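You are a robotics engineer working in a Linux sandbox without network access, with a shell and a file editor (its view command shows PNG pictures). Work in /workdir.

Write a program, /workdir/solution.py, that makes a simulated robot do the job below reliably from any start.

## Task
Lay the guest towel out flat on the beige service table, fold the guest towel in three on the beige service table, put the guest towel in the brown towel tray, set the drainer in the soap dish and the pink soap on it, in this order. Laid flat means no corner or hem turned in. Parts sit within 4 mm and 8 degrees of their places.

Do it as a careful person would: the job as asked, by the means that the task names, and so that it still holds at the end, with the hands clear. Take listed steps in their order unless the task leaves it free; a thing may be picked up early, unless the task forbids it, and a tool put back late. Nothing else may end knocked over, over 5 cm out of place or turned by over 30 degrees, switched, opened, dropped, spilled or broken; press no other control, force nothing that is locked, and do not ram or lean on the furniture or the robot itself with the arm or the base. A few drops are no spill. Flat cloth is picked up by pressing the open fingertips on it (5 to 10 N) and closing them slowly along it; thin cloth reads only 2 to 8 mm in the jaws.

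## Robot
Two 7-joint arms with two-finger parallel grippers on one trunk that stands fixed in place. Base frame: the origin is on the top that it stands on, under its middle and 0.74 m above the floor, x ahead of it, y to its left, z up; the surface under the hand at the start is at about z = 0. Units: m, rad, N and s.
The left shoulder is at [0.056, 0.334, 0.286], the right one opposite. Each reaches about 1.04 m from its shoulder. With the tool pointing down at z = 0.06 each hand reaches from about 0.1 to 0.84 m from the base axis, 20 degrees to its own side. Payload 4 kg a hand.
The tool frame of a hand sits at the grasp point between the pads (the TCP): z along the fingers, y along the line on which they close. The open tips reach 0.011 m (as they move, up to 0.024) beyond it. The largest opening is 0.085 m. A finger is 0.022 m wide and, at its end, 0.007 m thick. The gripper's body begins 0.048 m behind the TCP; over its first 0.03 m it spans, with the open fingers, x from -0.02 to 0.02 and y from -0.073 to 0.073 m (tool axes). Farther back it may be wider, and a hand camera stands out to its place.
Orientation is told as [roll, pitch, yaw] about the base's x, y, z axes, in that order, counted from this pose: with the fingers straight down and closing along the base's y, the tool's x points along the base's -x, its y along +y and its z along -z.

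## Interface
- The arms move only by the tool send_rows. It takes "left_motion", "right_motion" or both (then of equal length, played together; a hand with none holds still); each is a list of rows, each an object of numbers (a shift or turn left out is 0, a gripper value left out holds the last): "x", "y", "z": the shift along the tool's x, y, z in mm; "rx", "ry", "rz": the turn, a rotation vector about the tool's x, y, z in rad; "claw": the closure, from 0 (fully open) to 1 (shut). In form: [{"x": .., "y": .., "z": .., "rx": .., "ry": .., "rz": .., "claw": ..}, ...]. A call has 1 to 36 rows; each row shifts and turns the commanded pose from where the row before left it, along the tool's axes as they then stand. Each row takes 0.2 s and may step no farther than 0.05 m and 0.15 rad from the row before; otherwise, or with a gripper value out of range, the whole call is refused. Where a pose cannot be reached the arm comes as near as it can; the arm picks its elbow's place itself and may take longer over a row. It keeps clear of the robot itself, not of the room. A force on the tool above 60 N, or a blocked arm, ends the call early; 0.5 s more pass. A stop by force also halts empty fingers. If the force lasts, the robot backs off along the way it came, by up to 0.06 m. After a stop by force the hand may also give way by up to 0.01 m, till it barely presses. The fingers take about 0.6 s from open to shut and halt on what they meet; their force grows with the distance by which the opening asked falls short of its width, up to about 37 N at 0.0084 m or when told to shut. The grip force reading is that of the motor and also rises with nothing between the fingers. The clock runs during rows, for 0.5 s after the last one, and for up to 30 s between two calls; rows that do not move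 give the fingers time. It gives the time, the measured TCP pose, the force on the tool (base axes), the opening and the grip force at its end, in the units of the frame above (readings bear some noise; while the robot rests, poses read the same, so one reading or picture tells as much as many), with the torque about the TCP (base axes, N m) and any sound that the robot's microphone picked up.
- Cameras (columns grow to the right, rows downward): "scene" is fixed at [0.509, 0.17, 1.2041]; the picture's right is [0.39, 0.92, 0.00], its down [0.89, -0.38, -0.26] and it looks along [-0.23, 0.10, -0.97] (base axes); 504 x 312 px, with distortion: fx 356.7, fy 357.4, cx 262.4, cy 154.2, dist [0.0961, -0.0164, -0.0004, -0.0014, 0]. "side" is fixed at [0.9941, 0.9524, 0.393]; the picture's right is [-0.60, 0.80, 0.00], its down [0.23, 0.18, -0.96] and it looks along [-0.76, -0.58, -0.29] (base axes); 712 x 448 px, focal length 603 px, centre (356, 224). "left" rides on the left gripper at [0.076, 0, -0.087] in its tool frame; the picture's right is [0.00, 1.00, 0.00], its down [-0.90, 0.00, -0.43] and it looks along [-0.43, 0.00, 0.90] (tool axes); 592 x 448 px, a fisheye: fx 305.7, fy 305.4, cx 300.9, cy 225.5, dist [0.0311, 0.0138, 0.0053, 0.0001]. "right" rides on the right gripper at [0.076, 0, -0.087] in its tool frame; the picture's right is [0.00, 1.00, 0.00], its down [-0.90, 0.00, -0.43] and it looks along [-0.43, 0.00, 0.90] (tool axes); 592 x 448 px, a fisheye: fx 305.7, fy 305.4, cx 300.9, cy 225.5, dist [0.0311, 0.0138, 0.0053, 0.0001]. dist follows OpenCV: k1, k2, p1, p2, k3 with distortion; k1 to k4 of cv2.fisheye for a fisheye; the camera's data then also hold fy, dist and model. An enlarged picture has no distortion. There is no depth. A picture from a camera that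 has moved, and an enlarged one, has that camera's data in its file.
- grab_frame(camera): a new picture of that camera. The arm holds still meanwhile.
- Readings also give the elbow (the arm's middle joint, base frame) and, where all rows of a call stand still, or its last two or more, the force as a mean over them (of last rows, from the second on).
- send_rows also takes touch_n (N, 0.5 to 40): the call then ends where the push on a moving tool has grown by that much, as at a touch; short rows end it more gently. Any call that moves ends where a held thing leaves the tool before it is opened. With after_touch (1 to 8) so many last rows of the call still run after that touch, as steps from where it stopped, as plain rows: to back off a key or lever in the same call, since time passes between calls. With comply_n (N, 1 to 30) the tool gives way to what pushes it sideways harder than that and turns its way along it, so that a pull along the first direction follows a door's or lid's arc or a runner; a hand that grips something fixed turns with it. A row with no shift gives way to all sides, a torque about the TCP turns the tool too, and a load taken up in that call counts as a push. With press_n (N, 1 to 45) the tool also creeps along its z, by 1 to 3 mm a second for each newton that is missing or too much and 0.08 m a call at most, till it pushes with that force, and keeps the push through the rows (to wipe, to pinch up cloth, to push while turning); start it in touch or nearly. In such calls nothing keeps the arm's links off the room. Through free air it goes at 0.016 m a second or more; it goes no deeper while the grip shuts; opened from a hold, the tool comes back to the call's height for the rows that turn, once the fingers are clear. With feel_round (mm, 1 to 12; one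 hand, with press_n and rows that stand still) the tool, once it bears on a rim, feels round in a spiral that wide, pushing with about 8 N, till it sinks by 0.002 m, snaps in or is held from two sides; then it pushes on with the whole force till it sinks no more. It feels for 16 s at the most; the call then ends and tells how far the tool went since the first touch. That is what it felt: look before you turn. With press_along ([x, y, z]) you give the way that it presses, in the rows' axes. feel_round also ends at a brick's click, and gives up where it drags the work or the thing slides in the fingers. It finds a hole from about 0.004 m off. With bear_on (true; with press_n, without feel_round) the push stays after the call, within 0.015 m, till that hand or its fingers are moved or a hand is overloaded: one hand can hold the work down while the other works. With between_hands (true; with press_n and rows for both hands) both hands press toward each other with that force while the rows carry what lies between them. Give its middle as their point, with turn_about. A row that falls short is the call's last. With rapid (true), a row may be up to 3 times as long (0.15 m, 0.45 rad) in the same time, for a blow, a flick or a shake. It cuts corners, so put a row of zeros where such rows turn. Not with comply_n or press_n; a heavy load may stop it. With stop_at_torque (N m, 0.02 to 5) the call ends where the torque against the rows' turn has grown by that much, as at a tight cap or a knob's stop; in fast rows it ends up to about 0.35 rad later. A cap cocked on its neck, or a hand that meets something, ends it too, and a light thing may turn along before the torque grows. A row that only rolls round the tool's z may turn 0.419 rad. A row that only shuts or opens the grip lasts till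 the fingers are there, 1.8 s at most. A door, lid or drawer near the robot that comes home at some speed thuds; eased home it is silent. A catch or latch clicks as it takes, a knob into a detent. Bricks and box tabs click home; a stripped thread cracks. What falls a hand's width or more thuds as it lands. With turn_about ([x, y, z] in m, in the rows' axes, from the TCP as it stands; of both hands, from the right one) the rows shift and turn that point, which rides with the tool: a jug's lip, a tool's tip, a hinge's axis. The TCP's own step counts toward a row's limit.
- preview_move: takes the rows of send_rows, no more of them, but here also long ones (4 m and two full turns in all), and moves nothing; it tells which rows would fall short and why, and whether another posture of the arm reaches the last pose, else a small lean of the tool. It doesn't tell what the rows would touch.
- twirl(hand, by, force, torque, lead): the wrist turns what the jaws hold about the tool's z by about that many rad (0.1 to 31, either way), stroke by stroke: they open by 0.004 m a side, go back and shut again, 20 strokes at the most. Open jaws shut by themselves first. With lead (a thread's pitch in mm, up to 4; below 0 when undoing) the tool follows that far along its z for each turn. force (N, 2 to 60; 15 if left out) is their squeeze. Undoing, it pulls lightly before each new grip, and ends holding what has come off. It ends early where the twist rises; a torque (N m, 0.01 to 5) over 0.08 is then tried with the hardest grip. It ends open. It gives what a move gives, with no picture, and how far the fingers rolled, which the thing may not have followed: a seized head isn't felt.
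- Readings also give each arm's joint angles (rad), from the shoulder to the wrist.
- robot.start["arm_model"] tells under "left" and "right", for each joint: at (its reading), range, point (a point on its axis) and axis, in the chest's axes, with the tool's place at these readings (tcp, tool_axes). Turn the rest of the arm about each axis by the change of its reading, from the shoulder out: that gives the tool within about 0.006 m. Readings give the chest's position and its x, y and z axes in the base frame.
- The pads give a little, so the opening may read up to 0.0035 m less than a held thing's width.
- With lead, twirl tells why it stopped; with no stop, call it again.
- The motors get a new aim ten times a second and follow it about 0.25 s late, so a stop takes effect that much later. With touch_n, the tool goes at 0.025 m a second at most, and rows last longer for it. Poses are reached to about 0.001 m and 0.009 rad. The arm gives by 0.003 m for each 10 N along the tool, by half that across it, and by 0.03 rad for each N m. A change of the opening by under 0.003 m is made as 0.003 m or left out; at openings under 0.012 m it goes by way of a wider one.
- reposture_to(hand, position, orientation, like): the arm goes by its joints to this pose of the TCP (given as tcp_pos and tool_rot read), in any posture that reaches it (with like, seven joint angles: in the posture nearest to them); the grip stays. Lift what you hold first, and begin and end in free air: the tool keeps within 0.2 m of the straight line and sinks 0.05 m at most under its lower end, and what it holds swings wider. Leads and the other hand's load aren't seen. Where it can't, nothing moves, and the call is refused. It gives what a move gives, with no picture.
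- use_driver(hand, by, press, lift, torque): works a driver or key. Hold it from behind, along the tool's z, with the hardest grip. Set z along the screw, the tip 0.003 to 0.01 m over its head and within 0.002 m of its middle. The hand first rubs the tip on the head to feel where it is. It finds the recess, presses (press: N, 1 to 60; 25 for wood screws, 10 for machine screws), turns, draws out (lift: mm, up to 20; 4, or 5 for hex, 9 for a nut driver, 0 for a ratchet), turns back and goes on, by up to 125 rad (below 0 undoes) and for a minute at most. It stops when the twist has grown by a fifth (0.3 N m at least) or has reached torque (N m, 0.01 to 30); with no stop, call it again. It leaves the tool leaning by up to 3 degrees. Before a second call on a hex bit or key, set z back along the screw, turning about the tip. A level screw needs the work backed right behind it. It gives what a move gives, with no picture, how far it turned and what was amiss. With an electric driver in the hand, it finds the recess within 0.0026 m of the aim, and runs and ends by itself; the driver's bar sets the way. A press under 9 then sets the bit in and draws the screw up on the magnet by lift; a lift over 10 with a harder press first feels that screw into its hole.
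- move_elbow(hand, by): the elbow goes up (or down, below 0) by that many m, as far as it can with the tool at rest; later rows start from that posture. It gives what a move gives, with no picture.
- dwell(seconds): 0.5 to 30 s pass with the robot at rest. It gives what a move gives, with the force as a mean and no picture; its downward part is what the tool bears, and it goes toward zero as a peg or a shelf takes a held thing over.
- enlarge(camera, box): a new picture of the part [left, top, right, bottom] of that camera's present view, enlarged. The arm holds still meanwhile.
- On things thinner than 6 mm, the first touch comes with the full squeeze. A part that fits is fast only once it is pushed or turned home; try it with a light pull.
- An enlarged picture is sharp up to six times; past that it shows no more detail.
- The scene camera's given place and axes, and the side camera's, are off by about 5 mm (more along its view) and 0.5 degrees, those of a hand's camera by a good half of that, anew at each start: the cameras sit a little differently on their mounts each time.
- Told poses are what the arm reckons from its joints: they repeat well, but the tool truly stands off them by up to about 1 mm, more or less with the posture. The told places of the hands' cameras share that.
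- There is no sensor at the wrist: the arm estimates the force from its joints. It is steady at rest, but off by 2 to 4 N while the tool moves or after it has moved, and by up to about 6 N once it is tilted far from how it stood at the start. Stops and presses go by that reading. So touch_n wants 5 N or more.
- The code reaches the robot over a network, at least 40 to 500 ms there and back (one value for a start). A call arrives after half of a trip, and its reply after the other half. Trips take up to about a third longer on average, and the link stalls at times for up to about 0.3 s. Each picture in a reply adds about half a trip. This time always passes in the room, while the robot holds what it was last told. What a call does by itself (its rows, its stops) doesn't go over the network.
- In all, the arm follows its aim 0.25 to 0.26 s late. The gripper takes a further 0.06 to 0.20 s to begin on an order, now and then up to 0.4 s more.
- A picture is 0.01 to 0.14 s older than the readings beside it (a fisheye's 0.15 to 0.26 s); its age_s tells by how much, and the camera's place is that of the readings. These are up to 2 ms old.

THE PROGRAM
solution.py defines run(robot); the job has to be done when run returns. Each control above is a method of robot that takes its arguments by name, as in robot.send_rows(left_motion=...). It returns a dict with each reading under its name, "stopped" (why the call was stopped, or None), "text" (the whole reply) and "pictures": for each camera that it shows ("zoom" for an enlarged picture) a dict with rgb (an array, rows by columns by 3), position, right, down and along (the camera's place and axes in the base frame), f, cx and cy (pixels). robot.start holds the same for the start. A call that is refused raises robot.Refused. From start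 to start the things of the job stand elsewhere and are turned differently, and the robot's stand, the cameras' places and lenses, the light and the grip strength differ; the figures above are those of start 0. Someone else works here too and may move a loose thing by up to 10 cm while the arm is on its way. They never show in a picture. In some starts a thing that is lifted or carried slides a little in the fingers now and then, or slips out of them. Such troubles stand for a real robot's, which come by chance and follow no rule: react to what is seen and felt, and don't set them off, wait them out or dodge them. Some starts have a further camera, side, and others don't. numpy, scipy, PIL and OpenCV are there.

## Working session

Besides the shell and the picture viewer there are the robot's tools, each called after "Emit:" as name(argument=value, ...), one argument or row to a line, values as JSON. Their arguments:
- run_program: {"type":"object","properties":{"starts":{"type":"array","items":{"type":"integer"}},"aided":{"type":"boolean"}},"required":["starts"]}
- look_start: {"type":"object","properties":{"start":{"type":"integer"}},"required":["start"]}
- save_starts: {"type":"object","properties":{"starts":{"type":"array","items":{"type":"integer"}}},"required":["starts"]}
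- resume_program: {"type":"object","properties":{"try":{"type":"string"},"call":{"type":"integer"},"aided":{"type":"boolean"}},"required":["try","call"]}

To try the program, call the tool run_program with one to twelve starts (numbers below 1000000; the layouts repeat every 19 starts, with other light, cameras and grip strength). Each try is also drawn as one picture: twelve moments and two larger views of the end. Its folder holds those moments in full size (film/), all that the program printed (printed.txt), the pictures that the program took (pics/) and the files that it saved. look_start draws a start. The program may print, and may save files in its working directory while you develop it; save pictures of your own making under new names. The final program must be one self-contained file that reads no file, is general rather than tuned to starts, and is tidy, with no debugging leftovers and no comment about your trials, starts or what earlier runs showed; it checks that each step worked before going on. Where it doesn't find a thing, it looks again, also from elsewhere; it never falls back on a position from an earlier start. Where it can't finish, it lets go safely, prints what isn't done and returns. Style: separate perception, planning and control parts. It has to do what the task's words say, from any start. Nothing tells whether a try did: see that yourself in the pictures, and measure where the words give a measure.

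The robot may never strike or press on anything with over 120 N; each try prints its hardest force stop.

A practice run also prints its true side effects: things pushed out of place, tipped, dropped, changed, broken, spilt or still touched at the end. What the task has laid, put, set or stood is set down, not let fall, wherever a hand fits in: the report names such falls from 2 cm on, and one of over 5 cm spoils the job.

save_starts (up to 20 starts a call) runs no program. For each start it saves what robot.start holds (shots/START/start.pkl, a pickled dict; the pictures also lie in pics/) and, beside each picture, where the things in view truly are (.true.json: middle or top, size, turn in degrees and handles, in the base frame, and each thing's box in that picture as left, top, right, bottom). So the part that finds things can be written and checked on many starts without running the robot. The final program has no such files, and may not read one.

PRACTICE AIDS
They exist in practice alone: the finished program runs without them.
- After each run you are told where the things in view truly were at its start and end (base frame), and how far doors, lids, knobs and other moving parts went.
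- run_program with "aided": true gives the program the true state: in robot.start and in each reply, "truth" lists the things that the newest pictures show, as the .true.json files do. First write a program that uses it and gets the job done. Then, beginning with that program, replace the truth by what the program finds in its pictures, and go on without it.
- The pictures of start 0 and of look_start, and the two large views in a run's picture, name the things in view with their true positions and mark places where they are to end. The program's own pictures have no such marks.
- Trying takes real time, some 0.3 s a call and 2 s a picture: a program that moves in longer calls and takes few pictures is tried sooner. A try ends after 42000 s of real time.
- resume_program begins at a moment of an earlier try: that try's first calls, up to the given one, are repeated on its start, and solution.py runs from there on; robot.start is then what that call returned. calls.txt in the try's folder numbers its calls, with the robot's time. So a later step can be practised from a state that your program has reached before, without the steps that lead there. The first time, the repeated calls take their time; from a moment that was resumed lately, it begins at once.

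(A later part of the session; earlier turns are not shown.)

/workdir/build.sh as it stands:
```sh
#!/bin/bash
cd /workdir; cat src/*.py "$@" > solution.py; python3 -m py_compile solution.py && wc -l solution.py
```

Emit:
run_program(
  starts=[10,11,15,7,5,16],
  aided=true,
)

```text
start 10: the program ran to its end; ended at 339 s after 246 calls; force stops 0; side effects: none; picture: runs/035_start10/film.png
truly, at the start (base frame, m): guest towel middle [0.294, 0.189, 0.024], its own corners [[0.385, 0.105, 0.007], [0.413, 0.207, 0.007], [0.222, 0.291, 0.024], [0.156, 0.185, 0.048]], 26% lying open; beige service table top [0.33, -0.15, 0.0], turned 90.0 degrees; towel tray top [0.484, -0.399, 0.004], turned 92.0 degrees; soap drainer middle [0.58, 0.214, 0.014], turned 180.0 degrees; guest soap middle [0.58, 0.294, 0.015], turned 180.0 degrees; soap tray middle [0.58, 0.2, 0.006], turned 90.0 degrees; soap dish middle [0.58, 0.12, 0.012], turned 180.0 degrees; laundry tub middle [0.294, 0.191, 0.033], turned 66.0 degrees
truly, at the end (base frame, m): guest towel middle [0.294, 0.189, 0.024], its own corners [[0.385, 0.105, 0.007], [0.413, 0.207, 0.007], [0.222, 0.291, 0.024], [0.156, 0.185, 0.048]], 26% lying open; beige service table top [0.33, -0.15, 0.0], turned 90.0 degrees; towel tray top [0.484, -0.399, 0.004], turned 92.0 degrees; soap drainer middle [0.58, 0.118, 0.019], turned 179.0 degrees; guest soap middle [0.58, 0.294, 0.015], turned -180.0 degrees; brown towel tray middle [0.484, -0.399, 0.011], turned 92.0 degrees; laundry tub middle [0.294, 0.191, 0.033], turned 66.0 degrees; soap tray middle [0.58, 0.2, 0.006], turned 90.0 degrees
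Trying again: the drainer did not come to stand in its place

start 11: the program ran to its end; ended at 305 s after 213 calls; force stops 0; side effects: none; picture: runs/035_start11/film.png
truly, at the start (base frame, m): guest towel middle [0.351, 0.188, 0.024], its own corners [[0.47, 0.155, 0.007], [0.448, 0.258, 0.007], [0.241, 0.246, 0.024], [0.23, 0.122, 0.048]], 26% lying open; beige service table top [0.33, -0.15, 0.0], turned 90.0 degrees; towel tray top [0.482, -0.439, 0.004], turned 78.0 degrees; soap drainer middle [0.58, 0.214, 0.014], turned 180.0 degrees; guest soap middle [0.58, 0.294, 0.015], turned 180.0 degrees; soap tray middle [0.58, 0.2, 0.006], turned 90.0 degrees; laundry tub middle [0.35, 0.19, 0.033], turned 93.0 degrees; soap dish middle [0.58, 0.12, 0.012], turned 180.0 degrees
truly, at the end (base frame, m): guest towel middle [0.351, 0.188, 0.024], its own corners [[0.47, 0.155, 0.007], [0.448, 0.258, 0.007], [0.241, 0.246, 0.024], [0.23, 0.122, 0.048]], 26% lying open; beige service table top [0.33, -0.15, 0.0], turned 90.0 degrees; towel tray top [0.482, -0.439, 0.004], turned 78.0 degrees; soap drainer middle [0.579, 0.118, 0.019], turned -180.0 degrees; guest soap middle [0.58, 0.294, 0.015], turned -180.0 degrees; brown towel tray middle [0.482, -0.439, 0.011], turned 78.0 degrees; laundry tub middle [0.35, 0.19, 0.033], turned 93.0 degrees; soap tray middle [0.58, 0.2, 0.006], turned 90.0 degrees

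start 15: the program ran to its end; ended at 338 s after 255 calls; force stops 0; side effects: none; picture: runs/035_start15/film.png
truly, at the start (base frame, m): guest towel middle [0.321, 0.192, 0.024], its own corners [[0.444, 0.21, 0.007], [0.382, 0.295, 0.007], [0.197, 0.201, 0.024], [0.237, 0.083, 0.048]], 27% lying open; beige service table top [0.33, -0.15, 0.0], turned 90.0 degrees; towel tray top [0.515, -0.406, 0.004], turned 103.0 degrees; soap drainer middle [0.58, 0.214, 0.014], turned 180.0 degrees; guest soap middle [0.58, 0.294, 0.015], turned 180.0 degrees; laundry tub middle [0.319, 0.194, 0.033], turned 117.0 degrees; soap dish middle [0.58, 0.12, 0.012], turned 180.0 degrees; soap tray middle [0.58, 0.2, 0.006], turned 90.0 degrees
truly, at the end (base frame, m): guest towel middle [0.321, 0.192, 0.024], its own corners [[0.444, 0.21, 0.007], [0.382, 0.295, 0.007], [0.197, 0.201, 0.024], [0.237, 0.083, 0.048]], 27% lying open; beige service table top [0.33, -0.15, 0.0], turned 90.0 degrees; towel tray top [0.515, -0.406, 0.004], turned 103.0 degrees; soap drainer middle [0.579, 0.117, 0.019], turned 180.0 degrees; guest soap middle [0.58, 0.294, 0.015], turned -180.0 degrees; brown towel tray middle [0.515, -0.406, 0.011], turned 103.0 degrees; laundry tub middle [0.319, 0.194, 0.033], turned 117.0 degrees; soap tray middle [0.58, 0.2, 0.006], turned 90.0 degrees
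Trying again: the drainer is not where it was seen

start 7: the program ran to its end; ended at 312 s after 225 calls; force stops 0; side effects: none; picture: runs/035_start7/film.png
truly, at the start (base frame, m): guest towel middle [0.306, 0.186, 0.024], its own corners [[0.411, 0.119, 0.007], [0.42, 0.224, 0.007], [0.218, 0.273, 0.024], [0.17, 0.158, 0.048]], 27% lying open; beige service table top [0.33, -0.15, 0.0], turned 90.0 degrees; towel tray top [0.466, -0.427, 0.004], turned 104.0 degrees; soap drainer middle [0.58, 0.214, 0.014], turned 180.0 degrees; guest soap middle [0.58, 0.294, 0.015], turned 180.0 degrees; laundry tub middle [0.306, 0.188, 0.033], turned 76.0 degrees; soap tray middle [0.58, 0.2, 0.006], turned 90.0 degrees; soap dish middle [0.58, 0.12, 0.012], turned 180.0 degrees; brown towel tray middle [0.466, -0.427, 0.011], turned 104.0 degrees
truly, at the end (base frame, m): guest towel middle [0.306, 0.186, 0.024], its own corners [[0.411, 0.119, 0.007], [0.42, 0.224, 0.007], [0.218, 0.273, 0.024], [0.17, 0.158, 0.048]], 27% lying open; beige service table top [0.33, -0.15, 0.0], turned 90.0 degrees; towel tray top [0.466, -0.427, 0.004], turned 104.0 degrees; soap drainer middle [0.581, 0.119, 0.019], turned 180.0 degrees; guest soap middle [0.58, 0.294, 0.015], turned -180.0 degrees; brown towel tray middle [0.466, -0.427, 0.011], turned 104.0 degrees; laundry tub middle [0.306, 0.188, 0.033], turned 76.0 degrees; soap tray middle [0.58, 0.2, 0.006], turned 90.0 degrees

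start 5: the program ran to its end; ended at 382 s after 229 calls; force stops 0; side effects: none; picture: runs/035_start5/film.png
truly, at the start (base frame, m): guest towel middle [0.466, 0.4, 0.024], its own corners [[0.482, 0.277, 0.007], [0.568, 0.338, 0.007], [0.476, 0.524, 0.024], [0.357, 0.485, 0.048]], 26% lying open; beige service table top [0.269, 0.085, 0.0], turned 45.0 degrees; towel tray top [0.231, -0.206, 0.004], turned 44.0 degrees; soap drainer middle [0.703, 0.166, 0.014], turned 135.0 degrees; guest soap middle [0.759, 0.222, 0.015], turned 135.0 degrees; laundry tub middle [0.467, 0.401, 0.033], turned 26.0 degrees; brown towel tray middle [0.231, -0.206, 0.011], turned 44.0 degrees; soap dish middle [0.636, 0.099, 0.012], turned 135.0 degrees; soap tray middle [0.693, 0.156, 0.006], turned 45.0 degrees
truly, at the end (base frame, m): guest towel middle [0.466, 0.4, 0.024], its own corners [[0.482, 0.277, 0.007], [0.568, 0.338, 0.007], [0.476, 0.524, 0.024], [0.357, 0.485, 0.048]], 26% lying open; beige service table top [0.269, 0.085, 0.0], turned 45.0 degrees; towel tray top [0.231, -0.206, 0.004], turned 44.0 degrees; soap drainer middle [0.636, 0.101, 0.019], turned 136.0 degrees; guest soap middle [0.759, 0.222, 0.015], turned 135.0 degrees; laundry tub middle [0.467, 0.401, 0.033], turned 26.0 degrees; brown towel tray middle [0.231, -0.206, 0.011], turned 44.0 degrees

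start 16: the program ran to its end; ended at 354 s after 229 calls; force stops 0; side effects: none; picture: runs/035_start16/film.png
truly, at the start (base frame, m): guest towel middle [0.296, 0.195, 0.024], its own corners [[0.419, 0.189, 0.007], [0.376, 0.284, 0.007], [0.176, 0.228, 0.024], [0.192, 0.104, 0.048]], 26% lying open; beige service table top [0.33, -0.15, 0.0], turned 90.0 degrees; towel tray top [0.501, -0.512, 0.004], turned 103.0 degrees; soap drainer middle [0.58, 0.214, 0.014], turned 180.0 degrees; guest soap middle [0.58, 0.294, 0.015], turned 180.0 degrees; soap tray middle [0.58, 0.2, 0.006], turned 90.0 degrees; laundry tub middle [0.294, 0.197, 0.033], turned 106.0 degrees; soap dish middle [0.58, 0.12, 0.012], turned 180.0 degrees
truly, at the end (base frame, m): guest towel middle [0.296, 0.195, 0.024], its own corners [[0.419, 0.189, 0.007], [0.376, 0.284, 0.007], [0.176, 0.228, 0.024], [0.192, 0.104, 0.048]], 26% lying open; beige service table top [0.33, -0.15, 0.0], turned 90.0 degrees; towel tray top [0.501, -0.512, 0.004], turned 103.0 degrees; soap drainer middle [0.58, 0.12, 0.019], turned 179.0 degrees; guest soap middle [0.58, 0.294, 0.015], turned -180.0 degrees; brown towel tray middle [0.501, -0.512, 0.011], turned 103.0 degrees; laundry tub middle [0.294, 0.197, 0.033], turned 106.0 degrees; soap tray middle [0.58, 0.2, 0.006], turned 90.0 degrees
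```

```bash
cd /workdir; for s in 10 11 15 7 5 16; do echo "== $s"; grep -E "^ST |staging|LETGO.*Setback" runs/035_start$s/log.txt | sed 's/| soap.*//' | grep -v "before slide" | cut -c1-150; done
```

```text
== 10
ST DROPPED drainer at 30 [46] dish [-78.653  -2.731] z 12 yaw 180.0 | drainer [-54.653  -1.732] z 28 yaw -180.0 
ST after slide [56] dish [-78.653  -2.731] z 12 yaw 180.0 | drainer [-79.653  -3.731] z 19 yaw -180.0 
ST RESULT drainer ok True steps 3 [86] dish [-78.653  -2.731] z 12 yaw 180.0 | drainer [-78.653  -2.731] z 19 yaw 180.0 
ST DROPPED drainer at 29 [115] dish [-78.653  -2.731] z 12 yaw 180.0 | drainer [-56.653  -3.732] z 28 yaw 180.0 
ST after slide [125] dish [-79.653  -2.731] z 12 yaw 180.0 | drainer [-80.653  -3.731] z 19 yaw 180.0 
ST RESULT drainer ok True steps 3 [155] dish [-80.653  -2.731] z 12 yaw 179.0 | drainer [-81.653  -2.731] z 19 yaw 179.0 
ST DROPPED drainer at 23 [184] dish [-80.653  -2.731] z 12 yaw 179.0 | drainer [-63.653  -2.732] z 27 yaw -177.0 
ST after slide [194] dish [-80.653  -3.731] z 12 yaw 179.0 | drainer [-78.653  -3.731] z 24 yaw 179.0 
LETGO [219] <run_path>.Setback: the drainer did not come to stand in its place {'left': 0.057, 'right': 0.0851}
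ST RESULT drainer ok True steps 4 [241] dish [-80.653  -2.731] z 12 yaw 179.0 | drainer [-80.653  -2.731] z 19 yaw 179.0 
== 11
ST DROPPED drainer at 28 [46] dish [-78.905  -0.74 ] z 12 yaw -180.0 | drainer [-60.904   0.24 ] z 27 yaw -180.0 
ST after slide [56] dish [-78.905  -0.74 ] z 12 yaw 180.0 | drainer [-71.907  -1.748] z 25 yaw 180.0 
ST RESULT drainer ok True steps 3 [84] dish [-78.905  -0.74 ] z 12 yaw -180.0 | drainer [-79.904   0.261] z 19 yaw -180.0 
ST DROPPED drainer at 29 [113] dish [-78.905  -0.74 ] z 12 yaw -180.0 | drainer [-59.907  -1.762] z 27 yaw -178.0 
ST after slide [123] dish [-78.905  -0.74 ] z 12 yaw -180.0 | drainer [-74.904   0.256] z 25 yaw -180.0 
ST RESULT drainer ok True steps 3 [151] dish [-79.905  -0.739] z 12 yaw -180.0 | drainer [-80.904   0.263] z 19 yaw -180.0 
ST DROPPED drainer at 34 [180] dish [-79.905  -0.739] z 12 yaw -179.0 | drainer [-29.907  -1.796] z 24 yaw -180.0 
ST after slide [190] dish [-79.905  -0.739] z 12 yaw -179.0 | drainer [ 2.092 -2.833] z 14 yaw -179.0 
ST RESULT drainer ok True steps 2 [208] dish [-79.905  -0.739] z 12 yaw -180.0 | drainer [-80.904   0.263] z 19 yaw -180.0 
== 15
ST DROPPED drainer at 31 [46] dish [-76.831   1.826] z 12 yaw -180.0 | drainer [-45.832   2.153] z 30 yaw -178.0 
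ST after slide [56] dish [-76.831   1.826] z 12 yaw -180.0 | drainer [-71.81   -0.121] z 25 yaw -180.0 
ST RESULT drainer ok True steps 3 [86] dish [-77.82    0.815] z 12 yaw -180.0 | drainer [-78.83    1.805] z 19 yaw -180.0 
ST DROPPED drainer at 30 [115] dish [-77.82    0.815] z 12 yaw -180.0 | drainer [-57.832   2.026] z 27 yaw -180.0 
ST after slide [125] dish [-77.82    0.815] z 12 yaw -180.0 | drainer [-78.82    0.805] z 19 yaw 180.0 
ST RESULT drainer ok True steps 3 [155] dish [-78.82    0.805] z 12 yaw 180.0 | drainer [-78.82    0.805] z 19 yaw -180.0 
ST DROPPED drainer at 24 [184] dish [-78.82    0.805] z 12 yaw 180.0 | drainer [-58.832   2.016] z 27 yaw -176.0 
ST after slide [194] dish [-78.82    0.805] z 12 yaw 180.0 | drainer [-74.81   -0.153] z 25 yaw 179.0 
LETGO [215] <run_path>.Setback: the drainer is not where it was seen {'left': 0.0853, 'right': 0.0853}
ST after slide [232] dish [-78.82    0.805] z 12 yaw 180.0 | drainer [14.207 -1.213] z 14 yaw -179.0 
ST RESULT drainer ok True steps 5 [250] dish [-78.82    0.805] z 12 yaw 180.0 | drainer [-79.841   2.794] z 19 yaw 180.0 
== 7
ST DROPPED drainer at 27 [46] dish [-80.7     1.136] z 12 yaw -180.0 | drainer [-60.7     1.116] z 27 yaw 179.0 
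ST after slide [56] dish [-80.7     1.136] z 12 yaw 180.0 | drainer [-81.699   2.137] z 19 yaw 180.0 
ST RESULT drainer ok True steps 3 [86] dish [-80.7     1.136] z 12 yaw 180.0 | drainer [-80.701   0.136] z 19 yaw -180.0 
ST DROPPED drainer at 29 [115] dish [-80.7     1.136] z 12 yaw 180.0 | drainer [-62.7     1.118] z 27 yaw -180.0 
ST after slide [125] dish [-80.7     1.136] z 12 yaw 180.0 | drainer [-81.7     1.137] z 19 yaw 180.0 
ST RESULT drainer ok True steps 3 [155] dish [-81.7     1.137] z 12 yaw 180.0 | drainer [-82.701   0.138] z 19 yaw -179.0 
ST DROPPED drainer at 33 [184] dish [-81.7     1.137] z 12 yaw 180.0 | drainer [-30.705  -3.914] z 25 yaw -174.0 
ST after slide [194] dish [-81.7     1.137] z 12 yaw 180.0 | drainer [-17.703  -1.927] z 14 yaw 180.0 
ST after slide [202] dish [-81.7     1.137] z 12 yaw 180.0 | drainer [12.296 -2.958] z 14 yaw -180.0 
ST RESULT drainer ok True steps 3 [220] dish [-81.7     1.137] z 12 yaw 180.0 | drainer [-81.701   0.137] z 19 yaw 180.0 
== 5
ST DROPPED drainer at 31 [46] dish [-77.895   0.019] z 12 yaw 135.0 | drainer [-55.268   0.099] z 28 yaw 135.0 
ST after slide [56] dish [-77.895   0.019] z 12 yaw 135.0 | drainer [-78.6    -0.691] z 19 yaw 135.0 
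ST RESULT drainer ok True steps 3 [86] dish [-77.186  -0.686] z 12 yaw 135.0 | drainer [-77.895   0.019] z 19 yaw 135.0 
ST DROPPED drainer at 27 [115] dish [-77.186  -0.686] z 12 yaw 135.0 | drainer [-57.387  -0.615] z 27 yaw 135.0 
ST after slide [125] dish [-77.186  -0.686] z 12 yaw 135.0 | drainer [-79.309   0.014] z 19 yaw 135.0 
ST RESULT drainer ok True steps 3 [155] dish [-77.186  -0.686] z 12 yaw 135.0 | drainer [-77.191   0.728] z 19 yaw 135.0 
ST DROPPED drainer at 24 [184] dish [-77.186  -0.686] z 12 yaw 135.0 | drainer [-53.834  -5.553] z 30 yaw 134.0 
ST after slide [194] dish [-77.186  -0.686] z 12 yaw 135.0 | drainer [-75.776   0.733] z 24 yaw 135.0 
ST RESULT drainer ok True steps 3 [224] dish [-77.191   0.728] z 12 yaw 135.0 | drainer [-76.486   1.438] z 19 yaw 136.0 
== 16
ST DROPPED drainer at 31 [46] dish [-82.403   2.261] z 12 yaw -180.0 | drainer [-59.405   3.317] z 28 yaw 180.0 
ST after slide [56] dish [-82.403   2.261] z 12 yaw -180.0 | drainer [-83.405   3.258] z 19 yaw -180.0 
ST RESULT drainer ok True steps 3 [86] dish [-82.403   2.261] z 12 yaw 180.0 | drainer [-82.403   2.261] z 19 yaw 180.0 
ST DROPPED drainer at 29 [115] dish [-82.403   2.261] z 12 yaw 180.0 | drainer [-61.405   3.312] z 28 yaw -180.0 
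ST after slide [125] dish [-82.403   2.261] z 12 yaw 180.0 | drainer [-83.403   2.258] z 19 yaw 180.0 
ST RESULT drainer ok True steps 3 [155] dish [-82.403   2.261] z 12 yaw 180.0 | drainer [-83.403   2.258] z 19 yaw 180.0 
ST DROPPED drainer at 26 [184] dish [-82.403   2.261] z 12 yaw 180.0 | drainer [-56.405   3.324] z 30 yaw 172.0 
ST after slide [194] dish [-82.403   2.261] z 12 yaw 180.0 | drainer [-75.4     1.278] z 25 yaw 180.0 
ST RESULT drainer ok True steps 3 [224] dish [-82.403   2.261] z 12 yaw 180.0 | drainer [-82.403   2.261] z 19 yaw 179.0 
```

```bash
cd /workdir; ./build.sh; awk 'length>120{print FILENAME": "FNR}' solution.py; grep -nEi "debug|truth|open\(|pickle|trial|start [0-9]|TODO|imwrite|log\(" solution.py | grep -v "np.log"; python3 -m pyflakes solution.py 2>&1 | head; python3 - <<'E'
import ast,re
s=open('/workdir/solution.py').read(); t=ast.parse(s)
names=set()
for n in ast.walk(t):
    if isinstance(n,(ast.FunctionDef,ast.ClassDef)): names.add(n.name)
for n in t.body:
    if isinstance(n,ast.Assign):
        for x in ast.walk(n):
            if isinstance(x,ast.Name) and isinstance(x.ctx,ast.Store): names.add(x.id)
print('unused:',[n for n in names if len(re.findall(r'\b'+n+r'\b',s))<2])
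E
sed -n '/^class SoapWork/,/^class Job/p' solution.py; rm -rf src_v26; cp -r src src_v26; cp solution.py dev/solution_v26.txt; ls runs | sed 's/.*start//' | sort -n | uniq | tail -3; df -h . | tail -1
```

```text
1933 solution.py
python3.13: No module named pyflakes
unused: []
class SoapWork:
    """Each step measures the parts and sets the next one in its place."""

    def __init__(self, hands, planner, lookout):
        self.hands, self.planner, self.lookout, self.things = hands, planner, lookout, planner.things
        self.hand, self.drainer_is_in = None, False

    def step(self):
        """True once the drainer is in the dish with the soap square on it."""
        if self.hand is None:
            tray = self.lookout.locate("soap tray")
            hand = min(HANDS, key=lambda hand: norm(BASES[hand] - tray.centre))
            for name in SMALL:
                self.lookout.inspect(hand, name)
            self.hand = hand
        drainer = self.lookout.inspect(self.hand, "drainer")
        self.drainer_is_in &= sits_on(drainer, self.things["dish"], 0.008, 0.12)
        name = "soap" if self.drainer_is_in else "drainer"
        thing = self.lookout.inspect(self.hand, name) if self.drainer_is_in else drainer
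        if not self.drainer_is_in and self._straddles_rim(drainer):
            self._slide(name, self.things["dish"])
        elif thing.on_edge or self._may_lean(name):
            self._transfer(name, self.planner.free_place(name), exactly=False)
        elif not self.drainer_is_in:
            self.drainer_is_in = self._transfer(name, self.lookout.inspect(self.hand, "dish"))
        elif sits_on(thing, drainer, 0.002, 0.07):
            return True
        else:
            self._transfer(name, drainer)
        return False

    def _straddles_rim(self, drainer):
        """Whether the drainer may slope from the dish's floor to its rim, too steeply to be gripped."""
        dish = self.things["dish"]
        return dish.distance(drainer.centre) < -0.003 and abs(dish.local(drainer.centre)[1]) > 0.013

    def _may_lean(self, name):
        """Whether a thing reaches over the dish and is not borne by the drainer, so that it may stand askew."""
        thing = self.things[name]
        borne = name == "soap" and self.things["drainer"].distance(thing.centre) < -0.008
        return not borne and self.things["dish"].distance(ring(thing.corners(), 0.01)).min() < 0

    def _slide(self, name, goal):
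        """Draw a thing that can't be gripped where it lies towards a better place."""
        hands, plan = self.hands, self.planner.slide(self.hand, name, goal)
        if plan is None:
            raise Setback(f"found no way to take the {name}")
        hands.move(plan["approach"])
        hands.move(plan["descend"])
        if not hands.feel(plan["touch"]):
            raise Setback(f"the {name} is not where it was seen")
        hands.rub(self.hand, plan["slide"][self.hand][0])
        hands.move(plan["release"])

    def _grip(self, name, plan):
        hands, hand = self.hands, self.hand
        hands.move(plan["approach"])
        hands.move(plan["over"])
        self.lookout.confirm(hand, name)
        hands.move(plan["descend"])
        hands.feel(plan["touch"])
        if hands.place(hand)[Z] > plan["touch"][hand][0, Z] + 0.004:
            raise Setback(f"a finger touched something beside the {name}")
        hands.set_gap([hand], 0.0)
        if abs(hands.opening(hand) - plan["grip"][hand][0, GAP]) > 0.008:
            raise Setback(f"the fingers did not get the {name}")

    def _transfer(self, name, place, exactly=True):
        """Set a thing down at a box's place; False if it had to be slid clear first.

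        If it is to be set down exactly but comes to stand too high or too low, it is taken back.
        Else it may be askew in the fingers, and is not pressed down, which could roll it over.
        """
        hands, hand = self.hands, self.hand
        goal = standing_at(self.things, name, place.centre, place.angle)
        plan = self.planner.transfer(hand, name, goal)
        if plan is None:
            self._slide(name, self.planner.free_place(name))
            return False
        self._grip(name, plan)
        grip, carry, put = (altered(plan[part][hand], gap=0.0) for part in ("grip", "carry", "put"))
        hands.move({hand: carry}, step=0.02)
        if not exactly:
            hands.feel({hand: altered(put[0], rise=0.003)})
        elif not -0.003 < hands.lower(hand, put[0]) < 0.0075:
            hands.move({hand: [carry[1], carry[0], altered(grip[0], rise=CARRY_ROOM)]}, step=0.02)
            raise Setback(f"the {name} did not come to stand in its place")
        hands.set_gap([hand], plan["release"][hand][0, GAP])
        hands.move({hand: plan["release"][hand][1]})
        self.things[name] = goal
        return True


# ======================================================================================
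# The job as a whole
# ======================================================================================

class Job:
1040
1041
1042
/dev/vda        252G  2.5G   79G   4% /
```

Emit:
run_program(
  starts=[1043,1044,1045,1046,1047,1048,1049,1050,1051,1052,1053,1054],
)

```text
start 1043: the program ran to its end; ended at 538 s after 232 calls; force stops 0; side effects: none; picture: runs/036_start1043/film.png
truly, at the start (base frame, m): guest towel middle [0.304, 0.207, 0.024], its own corners [[0.427, 0.188, 0.007], [0.393, 0.287, 0.007], [0.188, 0.252, 0.024], [0.191, 0.128, 0.048]], 26% lying open; beige service table top [0.33, -0.15, 0.0], turned 90.0 degrees; towel tray top [0.469, -0.421, 0.004], turned 111.0 degrees; soap drainer middle [0.58, 0.214, 0.014], turned 180.0 degrees; guest soap middle [0.58, 0.294, 0.015], turned 180.0 degrees; soap tray middle [0.58, 0.2, 0.006], turned 90.0 degrees; laundry tub middle [0.303, 0.209, 0.033], turned 100.0 degrees; soap dish middle [0.58, 0.12, 0.012], turned 180.0 degrees
truly, at the end (base frame, m): guest towel middle [0.48, -0.42, 0.015], its own corners [[0.323, -0.399, 0.023], [0.582, -0.313, 0.033], [0.622, -0.424, 0.013], [0.367, -0.517, 0.02]], 35% lying open; beige service table top [0.33, -0.15, 0.0], turned 90.0 degrees; towel tray top [0.469, -0.421, 0.004], turned 111.0 degrees; soap drainer middle [0.579, 0.12, 0.019], turned -180.0 degrees; guest soap middle [0.578, 0.121, 0.04], turned -180.0 degrees; brown towel tray middle [0.469, -0.421, 0.011], turned 111.0 degrees; laundry tub middle [0.304, 0.209, 0.033], turned 100.0 degrees; soap tray middle [0.58, 0.2, 0.006], turned 90.0 degrees
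Trying again: a hand fell short
The job is done.

start 1044: the program ran to its end; ended at 541 s after 221 calls; force stops 0; side effects: none; picture: runs/036_start1044/film.png
truly, at the start (base frame, m): guest towel middle [0.255, 0.202, 0.024], its own corners [[0.359, 0.136, 0.007], [0.368, 0.241, 0.007], [0.166, 0.289, 0.024], [0.119, 0.174, 0.048]], 26% lying open; beige service table top [0.33, -0.15, 0.0], turned 90.0 degrees; towel tray top [0.495, -0.499, 0.004], turned 98.0 degrees; soap drainer middle [0.58, 0.214, 0.014], turned 180.0 degrees; guest soap middle [0.58, 0.294, 0.015], turned 180.0 degrees; laundry tub middle [0.254, 0.205, 0.033], turned 76.0 degrees; soap tray middle [0.58, 0.2, 0.006], turned 90.0 degrees; soap dish middle [0.58, 0.12, 0.012], turned 180.0 degrees
truly, at the end (base frame, m): guest towel middle [0.51, -0.504, 0.014], its own corners [[0.385, -0.587, 0.015], [0.655, -0.533, 0.014], [0.618, -0.411, 0.036], [0.356, -0.48, 0.022]], 37% lying open; beige service table top [0.33, -0.15, 0.0], turned 90.0 degrees; towel tray top [0.495, -0.499, 0.004], turned 98.0 degrees; soap drainer middle [0.58, 0.12, 0.019], turned 180.0 degrees; guest soap middle [0.581, 0.12, 0.04], turned 180.0 degrees; brown towel tray middle [0.495, -0.499, 0.011], turned 98.0 degrees; laundry tub middle [0.245, 0.208, 0.033], turned 76.0 degrees; soap tray middle [0.58, 0.2, 0.006], turned 90.0 degrees
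Trying again: the soap is not where it was seen
The job is done.

start 1045: the program ran to its end; ended at 841 s after 313 calls; force stops 0; side effects: none; picture: runs/036_start1045/film.png
truly, at the start (base frame, m): guest towel middle [0.077, 0.527, 0.024], its own corners [[0.2, 0.541, 0.007], [0.141, 0.628, 0.007], [-0.047, 0.54, 0.024], [-0.012, 0.42, 0.048]], 27% lying open; beige service table top [0.18, 0.2, 0.0], turned 90.0 degrees; towel tray top [0.324, -0.174, 0.004], turned 96.0 degrees; soap drainer middle [0.43, 0.564, 0.014], turned 180.0 degrees; guest soap middle [0.43, 0.644, 0.015], turned 180.0 degrees; soap tray middle [0.43, 0.55, 0.006], turned 90.0 degrees; soap dish middle [0.43, 0.47, 0.012], turned 180.0 degrees; brown towel tray middle [0.324, -0.174, 0.011], turned 96.0 degrees; laundry tub middle [0.075, 0.529, 0.033], turned 115.0 degrees
truly, at the end (base frame, m): guest towel middle [0.335, -0.165, 0.013], its own corners [[0.486, -0.208, 0.008], [0.212, -0.236, 0.017], [0.199, -0.099, 0.034], [0.469, -0.092, 0.028]], 38% lying open; beige service table top [0.18, 0.2, 0.0], turned 90.0 degrees; towel tray top [0.324, -0.174, 0.004], turned 96.0 degrees; soap drainer middle [0.43, 0.47, 0.019], turned -180.0 degrees; guest soap middle [0.43, 0.47, 0.04], turned 179.0 degrees; soap dish middle [0.43, 0.47, 0.012], turned 180.0 degrees; soap tray middle [0.43, 0.55, 0.006], turned 90.0 degrees; brown towel tray middle [0.324, -0.174, 0.011], turned 96.0 degrees
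Trying again: found no way to take hold of the towel
Trying again: found no place to look from
The job is done.

start 1046: the program ran to its end; ended at 738 s after 304 calls; force stops 0; side effects: none; picture: runs/036_start1046/film.png
truly, at the start (base frame, m): guest towel middle [0.288, 0.183, 0.024], its own corners [[0.411, 0.2, 0.007], [0.35, 0.286, 0.007], [0.164, 0.192, 0.024], [0.203, 0.074, 0.048]], 27% lying open; beige service table top [0.33, -0.15, 0.0], turned 90.0 degrees; towel tray top [0.489, -0.467, 0.004], turned 72.0 degrees; soap drainer middle [0.58, 0.214, 0.014], turned 180.0 degrees; guest soap middle [0.58, 0.294, 0.015], turned 180.0 degrees; soap tray middle [0.58, 0.2, 0.006], turned 90.0 degrees; laundry tub middle [0.287, 0.185, 0.033], turned 117.0 degrees; soap dish middle [0.58, 0.12, 0.012], turned 180.0 degrees
truly, at the end (base frame, m): guest towel middle [0.507, -0.458, 0.014], its own corners [[0.607, -0.581, 0.024], [0.361, -0.474, 0.03], [0.406, -0.346, 0.013], [0.65, -0.474, 0.013]], 36% lying open; beige service table top [0.33, -0.15, 0.0], turned 90.0 degrees; towel tray top [0.489, -0.467, 0.004], turned 72.0 degrees; soap drainer middle [0.58, 0.12, 0.019], turned -180.0 degrees; guest soap middle [0.578, 0.119, 0.04], turned -179.0 degrees; brown towel tray middle [0.489, -0.467, 0.011], turned 72.0 degrees; laundry tub middle [0.298, 0.189, 0.033], turned 117.0 degrees; soap tray middle [0.58, 0.2, 0.006], turned 90.0 degrees
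The job is done.

start 1047: the program ran to its end; ended at 441 s after 194 calls; force stops 0; side effects: none; picture: runs/036_start1047/film.png
truly, at the start (base frame, m): guest towel middle [0.278, 0.201, 0.024], its own corners [[0.39, 0.149, 0.007], [0.385, 0.254, 0.007], [0.179, 0.276, 0.024], [0.147, 0.156, 0.048]], 26% lying open; beige service table top [0.33, -0.15, 0.0], turned 90.0 degrees; towel tray top [0.469, -0.415, 0.004], turned 92.0 degrees; soap drainer middle [0.58, 0.214, 0.014], turned 180.0 degrees; guest soap middle [0.58, 0.294, 0.015], turned 180.0 degrees; soap tray middle [0.58, 0.2, 0.006], turned 90.0 degrees; laundry tub middle [0.277, 0.203, 0.033], turned 84.0 degrees; soap dish middle [0.58, 0.12, 0.012], turned 180.0 degrees
truly, at the end (base frame, m): guest towel middle [0.461, -0.417, 0.014], its own corners [[0.604, -0.488, 0.033], [0.332, -0.492, 0.029], [0.321, -0.366, 0.013], [0.597, -0.357, 0.019]], 35% lying open; beige service table top [0.33, -0.15, 0.0], turned 90.0 degrees; towel tray top [0.469, -0.415, 0.004], turned 92.0 degrees; soap drainer middle [0.579, 0.12, 0.019], turned 180.0 degrees; guest soap middle [0.58, 0.119, 0.04], turned -180.0 degrees; brown towel tray middle [0.469, -0.415, 0.011], turned 92.0 degrees; laundry tub middle [0.265, 0.204, 0.033], turned 84.0 degrees; soap tray middle [0.58, 0.2, 0.006], turned 90.0 degrees
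The job is done.

start 1048: the program ran to its end; ended at 595 s after 226 calls; force stops 0; side effects: none; picture: runs/036_start1048/film.png
truly, at the start (base frame, m): guest towel middle [0.264, 0.175, 0.024], its own corners [[0.352, 0.087, 0.007], [0.383, 0.188, 0.007], [0.196, 0.279, 0.024], [0.125, 0.176, 0.048]], 27% lying open; beige service table top [0.33, -0.15, 0.0], turned 90.0 degrees; towel tray top [0.495, -0.434, 0.004], turned 105.0 degrees; soap drainer middle [0.58, 0.214, 0.014], turned 180.0 degrees; guest soap middle [0.58, 0.294, 0.015], turned 180.0 degrees; soap tray middle [0.58, 0.2, 0.006], turned 90.0 degrees; laundry tub middle [0.264, 0.177, 0.033], turned 64.0 degrees; soap dish middle [0.58, 0.12, 0.012], turned 180.0 degrees
truly, at the end (base frame, m): guest towel middle [0.502, -0.428, 0.014], its own corners [[0.343, -0.395, 0.023], [0.57, -0.448, 0.023], [0.648, -0.448, 0.013], [0.381, -0.509, 0.015]], 36% lying open; beige service table top [0.33, -0.15, 0.0], turned 90.0 degrees; towel tray top [0.495, -0.434, 0.004], turned 105.0 degrees; soap drainer middle [0.581, 0.12, 0.019], turned -180.0 degrees; guest soap middle [0.581, 0.12, 0.04], turned -180.0 degrees; brown towel tray middle [0.495, -0.434, 0.011], turned 105.0 degrees; laundry tub middle [0.261, 0.179, 0.033], turned 64.0 degrees; soap tray middle [0.58, 0.2, 0.006], turned 90.0 degrees
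The job is done.

start 1049: the program ran to its end; ended at 526 s after 226 calls; force stops 0; side effects: none; picture: runs/036_start1049/film.png
truly, at the start (base frame, m): guest towel middle [0.324, 0.195, 0.024], its own corners [[0.447, 0.19, 0.007], [0.403, 0.285, 0.007], [0.204, 0.227, 0.024], [0.22, 0.103, 0.048]], 27% lying open; beige service table top [0.33, -0.15, 0.0], turned 90.0 degrees; towel tray top [0.477, -0.377, 0.004], turned 107.0 degrees; soap drainer middle [0.58, 0.214, 0.014], turned 180.0 degrees; guest soap middle [0.58, 0.294, 0.015], turned 180.0 degrees; laundry tub middle [0.322, 0.197, 0.033], turned 106.0 degrees; soap tray middle [0.58, 0.2, 0.006], turned 90.0 degrees; soap dish middle [0.58, 0.12, 0.012], turned 180.0 degrees
truly, at the end (base frame, m): guest towel middle [0.482, -0.376, 0.014], its own corners [[0.365, -0.471, 0.013], [0.629, -0.39, 0.014], [0.579, -0.266, 0.035], [0.328, -0.369, 0.029]], 37% lying open; beige service table top [0.33, -0.15, 0.0], turned 90.0 degrees; towel tray top [0.477, -0.377, 0.004], turned 107.0 degrees; soap drainer middle [0.58, 0.119, 0.019], turned 180.0 degrees; guest soap middle [0.58, 0.118, 0.04], turned 180.0 degrees; brown towel tray middle [0.477, -0.377, 0.011], turned 107.0 degrees; laundry tub middle [0.322, 0.197, 0.033], turned 106.0 degrees; soap tray middle [0.58, 0.2, 0.006], turned 90.0 degrees
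Trying again: the soap is not where it was seen
The job is done.

start 1050: the program ran to its end; ended at 1017 s after 416 calls; force stops 0; side effects: none; picture: runs/036_start1050/film.png
truly, at the start (base frame, m): guest towel middle [0.466, 0.399, 0.024], its own corners [[0.483, 0.277, 0.007], [0.568, 0.337, 0.007], [0.476, 0.523, 0.024], [0.357, 0.485, 0.048]], 26% lying open; beige service table top [0.269, 0.085, 0.0], turned 45.0 degrees; towel tray top [0.231, -0.206, 0.004], turned 44.0 degrees; soap drainer middle [0.703, 0.165, 0.014], turned 135.0 degrees; guest soap middle [0.759, 0.222, 0.015], turned 135.0 degrees; laundry tub middle [0.467, 0.401, 0.033], turned 26.0 degrees; soap dish middle [0.636, 0.099, 0.012], turned 135.0 degrees; brown towel tray middle [0.231, -0.206, 0.011], turned 44.0 degrees; soap tray middle [0.693, 0.156, 0.006], turned 45.0 degrees
truly, at the end (base frame, m): guest towel middle [0.232, -0.192, 0.014], its own corners [[0.384, -0.246, 0.027], [0.187, -0.054, 0.025], [0.099, -0.133, 0.016], [0.283, -0.327, 0.013]], 35% lying open; beige service table top [0.269, 0.085, 0.0], turned 45.0 degrees; towel tray top [0.231, -0.206, 0.004], turned 44.0 degrees; soap drainer middle [0.636, 0.099, 0.019], turned 135.0 degrees; guest soap middle [0.637, 0.099, 0.04], turned 135.0 degrees; laundry tub middle [0.465, 0.405, 0.033], turned 26.0 degrees; brown towel tray middle [0.231, -0.206, 0.011], turned 44.0 degrees
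The job is done.

start 1051: the program ran to its end; ended at 560 s after 233 calls; force stops 0; side effects: none; picture: runs/036_start1051/film.png
truly, at the start (base frame, m): guest towel middle [0.315, 0.206, 0.024], its own corners [[0.411, 0.128, 0.007], [0.432, 0.231, 0.007], [0.237, 0.303, 0.024], [0.177, 0.194, 0.048]], 27% lying open; beige service table top [0.33, -0.15, 0.0], turned 90.0 degrees; towel tray top [0.462, -0.442, 0.004], turned 111.0 degrees; soap drainer middle [0.58, 0.214, 0.014], turned 180.0 degrees; guest soap middle [0.58, 0.294, 0.015], turned 180.0 degrees; soap tray middle [0.58, 0.2, 0.006], turned 90.0 degrees; laundry tub middle [0.315, 0.209, 0.033], turned 70.0 degrees; soap dish middle [0.58, 0.12, 0.012], turned 180.0 degrees
truly, at the end (base frame, m): guest towel middle [0.452, -0.446, 0.013], its own corners [[0.541, -0.321, 0.015], [0.304, -0.464, 0.013], [0.364, -0.569, 0.024], [0.605, -0.441, 0.039]], 37% lying open; beige service table top [0.33, -0.15, 0.0], turned 90.0 degrees; towel tray top [0.462, -0.442, 0.004], turned 111.0 degrees; soap drainer middle [0.579, 0.12, 0.019], turned -180.0 degrees; guest soap middle [0.577, 0.12, 0.04], turned -180.0 degrees; brown towel tray middle [0.462, -0.442, 0.011], turned 111.0 degrees; laundry tub middle [0.311, 0.21, 0.033], turned 70.0 degrees; soap tray middle [0.58, 0.2, 0.006], turned 90.0 degrees
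Trying again: found no place to look from
The job is done.

start 1052: the program ran to its end; ended at 604 s after 250 calls; force stops 0; side effects: none; picture: runs/036_start1052/film.png
truly, at the start (base frame, m): guest towel middle [0.306, 0.186, 0.024], its own corners [[0.411, 0.119, 0.007], [0.42, 0.224, 0.007], [0.218, 0.273, 0.024], [0.17, 0.158, 0.048]], 27% lying open; beige service table top [0.33, -0.15, 0.0], turned 90.0 degrees; towel tray top [0.466, -0.427, 0.004], turned 104.0 degrees; soap drainer middle [0.58, 0.214, 0.014], turned 180.0 degrees; guest soap middle [0.58, 0.294, 0.015], turned 180.0 degrees; soap tray middle [0.58, 0.2, 0.006], turned 90.0 degrees; laundry tub middle [0.306, 0.188, 0.033], turned 76.0 degrees; soap dish middle [0.58, 0.12, 0.012], turned 180.0 degrees
truly, at the end (base frame, m): guest towel middle [0.477, -0.424, 0.014], its own corners [[0.624, -0.478, 0.013], [0.354, -0.511, 0.03], [0.337, -0.384, 0.014], [0.606, -0.352, 0.019]], 35% lying open; beige service table top [0.33, -0.15, 0.0], turned 90.0 degrees; towel tray top [0.466, -0.427, 0.004], turned 104.0 degrees; soap drainer middle [0.581, 0.12, 0.019], turned 180.0 degrees; guest soap middle [0.582, 0.12, 0.04], turned 180.0 degrees; brown towel tray middle [0.466, -0.427, 0.011], turned 104.0 degrees; laundry tub middle [0.298, 0.191, 0.033], turned 76.0 degrees; soap tray middle [0.58, 0.2, 0.006], turned 90.0 degrees
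The fold is untidy; laying the towel out again.
The job is done.

start 1053: the program ran to its end; ended at 547 s after 256 calls; force stops 0; side effects: none; picture: runs/036_start1053/film.png
truly, at the start (base frame, m): guest towel middle [0.208, 0.14, 0.024], its own corners [[0.294, 0.052, 0.007], [0.327, 0.151, 0.007], [0.142, 0.246, 0.024], [0.069, 0.145, 0.048]], 27% lying open; beige service table top [0.28, -0.2, 0.0], turned 90.0 degrees; towel tray top [0.464, -0.421, 0.004], turned 87.0 degrees; soap drainer middle [0.53, 0.164, 0.014], turned 180.0 degrees; guest soap middle [0.53, 0.244, 0.015], turned 180.0 degrees; soap dish middle [0.53, 0.07, 0.012], turned 180.0 degrees; soap tray middle [0.53, 0.15, 0.006], turned 90.0 degrees; brown towel tray middle [0.464, -0.421, 0.011], turned 87.0 degrees; laundry tub middle [0.208, 0.143, 0.033], turned 63.0 degrees
truly, at the end (base frame, m): guest towel middle [0.468, -0.418, 0.013], its own corners [[0.604, -0.49, 0.011], [0.33, -0.456, 0.016], [0.338, -0.348, 0.028], [0.61, -0.358, 0.029]], 37% lying open; beige service table top [0.28, -0.2, 0.0], turned 90.0 degrees; towel tray top [0.464, -0.421, 0.004], turned 87.0 degrees; soap drainer middle [0.529, 0.07, 0.019], turned 180.0 degrees; guest soap middle [0.53, 0.069, 0.04], turned -180.0 degrees; brown towel tray middle [0.464, -0.421, 0.011], turned 87.0 degrees; soap tray middle [0.53, 0.15, 0.006], turned 90.0 degrees
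Trying again: the load slipped out of the fingers
Trying again: the drainer did not come to stand in its place
The job is done.

start 1054: the program ran to its end; ended at 542 s after 281 calls; force stops 0; side effects: none; picture: runs/036_start1054/film.png
truly, at the start (base frame, m): guest towel middle [0.445, 0.4, 0.024], its own corners [[0.449, 0.276, 0.007], [0.54, 0.328, 0.007], [0.467, 0.522, 0.024], [0.346, 0.496, 0.048]], 27% lying open; beige service table top [0.269, 0.085, 0.0], turned 45.0 degrees; towel tray top [0.193, -0.203, 0.004], turned 46.0 degrees; soap drainer middle [0.703, 0.165, 0.014], turned 135.0 degrees; guest soap middle [0.759, 0.222, 0.015], turned 135.0 degrees; laundry tub middle [0.447, 0.402, 0.033], turned 20.0 degrees; brown towel tray middle [0.193, -0.203, 0.011], turned 46.0 degrees; soap dish middle [0.636, 0.099, 0.012], turned 135.0 degrees
truly, at the end (base frame, m): guest towel middle [0.2, -0.219, 0.014], its own corners [[0.059, -0.166, 0.013], [0.264, -0.352, 0.013], [0.342, -0.252, 0.033], [0.136, -0.076, 0.029]], 36% lying open; beige service table top [0.269, 0.085, 0.0], turned 45.0 degrees; towel tray top [0.193, -0.203, 0.004], turned 46.0 degrees; soap drainer middle [0.637, 0.098, 0.019], turned 135.0 degrees; guest soap middle [0.638, 0.099, 0.04], turned 135.0 degrees; laundry tub middle [0.445, 0.408, 0.033], turned 20.0 degrees; brown towel tray middle [0.193, -0.203, 0.011], turned 46.0 degrees
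Trying again: the soap is not where it was seen
The job is done.
```

```bash
cd /workdir; cmp solution.py dev/solution_v26.txt && echo same; cat tools/plain.py | head -60; timeout 550 python3 tools/plain.py 036
```

```text
same
# top views of the towel looks of an unaided run -> runs/*/top_XX.jpg
exec(open('/workdir/dev/off.py').read())
def top_picture(view, centre, half=0.3, res=0.0015):
    n = int(2*half/res); X, Y = np.meshgrid(centre[0]+half-res*np.arange(n), centre[1]+half-res*np.arange(n), indexing='ij')
    return view.sample(view.rgb, np.stack([X, Y, 0*X+0.005], -1))[..., ::-1].astype(np.uint8).copy()
for d in sorted(glob.glob(f'/workdir/runs/{int(sys.argv[1]):03d}_*')):
    s=d.split('start')[-1]
    calls=[l.split() for l in open(d+'/calls.txt') if l[0].isdigit()]; grabs=[c for c in calls if c[3]=='grab_frame']
    F=[f for f in sorted(glob.glob(d+'/pics/*.png'),key=lambda f:int(f.split('/')[-1].split('_')[0])) if not f.split('/')[-1].startswith('000')]
    n=0; line=[]; last=None
    for c,f in zip(grabs,F):
        if 'scene' in f: continue
        v=load(f)
        if v.place[2]<0.28: continue
        o=Outline.find(v,0.005)
        if o is None or not o.seen.all(): continue
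        if last is not None and int(c[0])-last[0]<=4 and norm(o.centre-last[1])<0.02: last=(int(c[0]),o.centre); continue
        last=(int(c[0]),o.centre)
        im=top_picture(v,o.box.centre); flat=o.is_flat()
        cv2.putText(im,f"s{s} #{c[0]} {'FLAT' if flat else ''} {o.box.length:.3f}x{o.box.width:.3f}",(4,16),0,0.55,(0,0,0),2)
        cv2.imwrite(f'{d}/top_{n:02d}.jpg',im); line.append(f"{n}:{'F' if flat else ''}{o.area/0.1215:.2f}"); n+=1
    print(s,len(grabs),len(F),' '.join(line),flush=True)
1043 60 60 0:0.27 1:0.26 2:0.33 3:0.56 4:0.59 5:0.78 6:0.70 7:F1.01 8:0.69 9:0.35 10:0.35
1044 60 60 0:0.27 1:0.31 2:0.32 3:0.39 4:0.86 5:0.62 6:F0.97 7:0.72 8:0.36 9:0.38
1045 78 78 0:0.27 1:0.27 2:0.30 3:0.46 4:0.68 5:0.33 6:0.51 7:0.51 8:0.46 9:0.66 10:0.74 11:1.02 12:F1.02 13:F1.02 14:0.73 15:0.37 16:0.40
1046 73 73 0:0.27 1:0.27 2:0.34 3:0.43 4:0.46 5:0.39 6:0.44 7:0.60 8:0.96 9:0.96 10:F0.99 11:0.68 12:0.36 13:0.37
1047 53 53 0:0.28 1:0.31 2:0.33 3:0.37 4:0.97 5:F1.01 6:0.68 7:0.37 8:0.38
1048 60 60 0:0.32 1:0.32 2:0.31 3:0.43 4:0.80 5:0.95 6:0.88 7:F1.00 8:0.68 9:0.35 10:0.38
1049 60 60 0:0.28 1:0.28 2:0.32 3:0.56 4:0.70 5:0.98 6:F0.99 7:0.70 8:0.37 9:0.37
1050 98 98 0:0.27 1:0.27 2:0.28 3:0.56 4:0.52 5:0.43 6:0.58 7:0.49 8:0.60 9:0.97 10:0.96 11:0.97 12:1.00 13:0.53 14:0.57 15:0.82 16:0.93 17:F1.01 18:0.69 19:0.37 20:0.36
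1051 59 59 0:0.32 1:0.31 2:0.33 3:0.42 4:0.58 5:0.67 6:F0.96 7:0.69 8:0.36 9:0.39
1052 64 64 0:0.29 1:0.30 2:0.33 3:0.50 4:F0.99 5:0.69 6:0.36 7:0.68 8:F1.02 9:0.70 10:0.36 11:0.37
1053 65 65 0:0.27 1:0.29 2:0.31 3:0.52 4:0.64 5:F0.98 6:0.70 7:0.36 8:0.37 9:0.01 10:0.01
1054 72 72 0:0.27 1:0.27 2:0.31 3:0.42 4:0.63 5:0.95 6:F0.99 7:0.71 8:0.37 9:0.38
```

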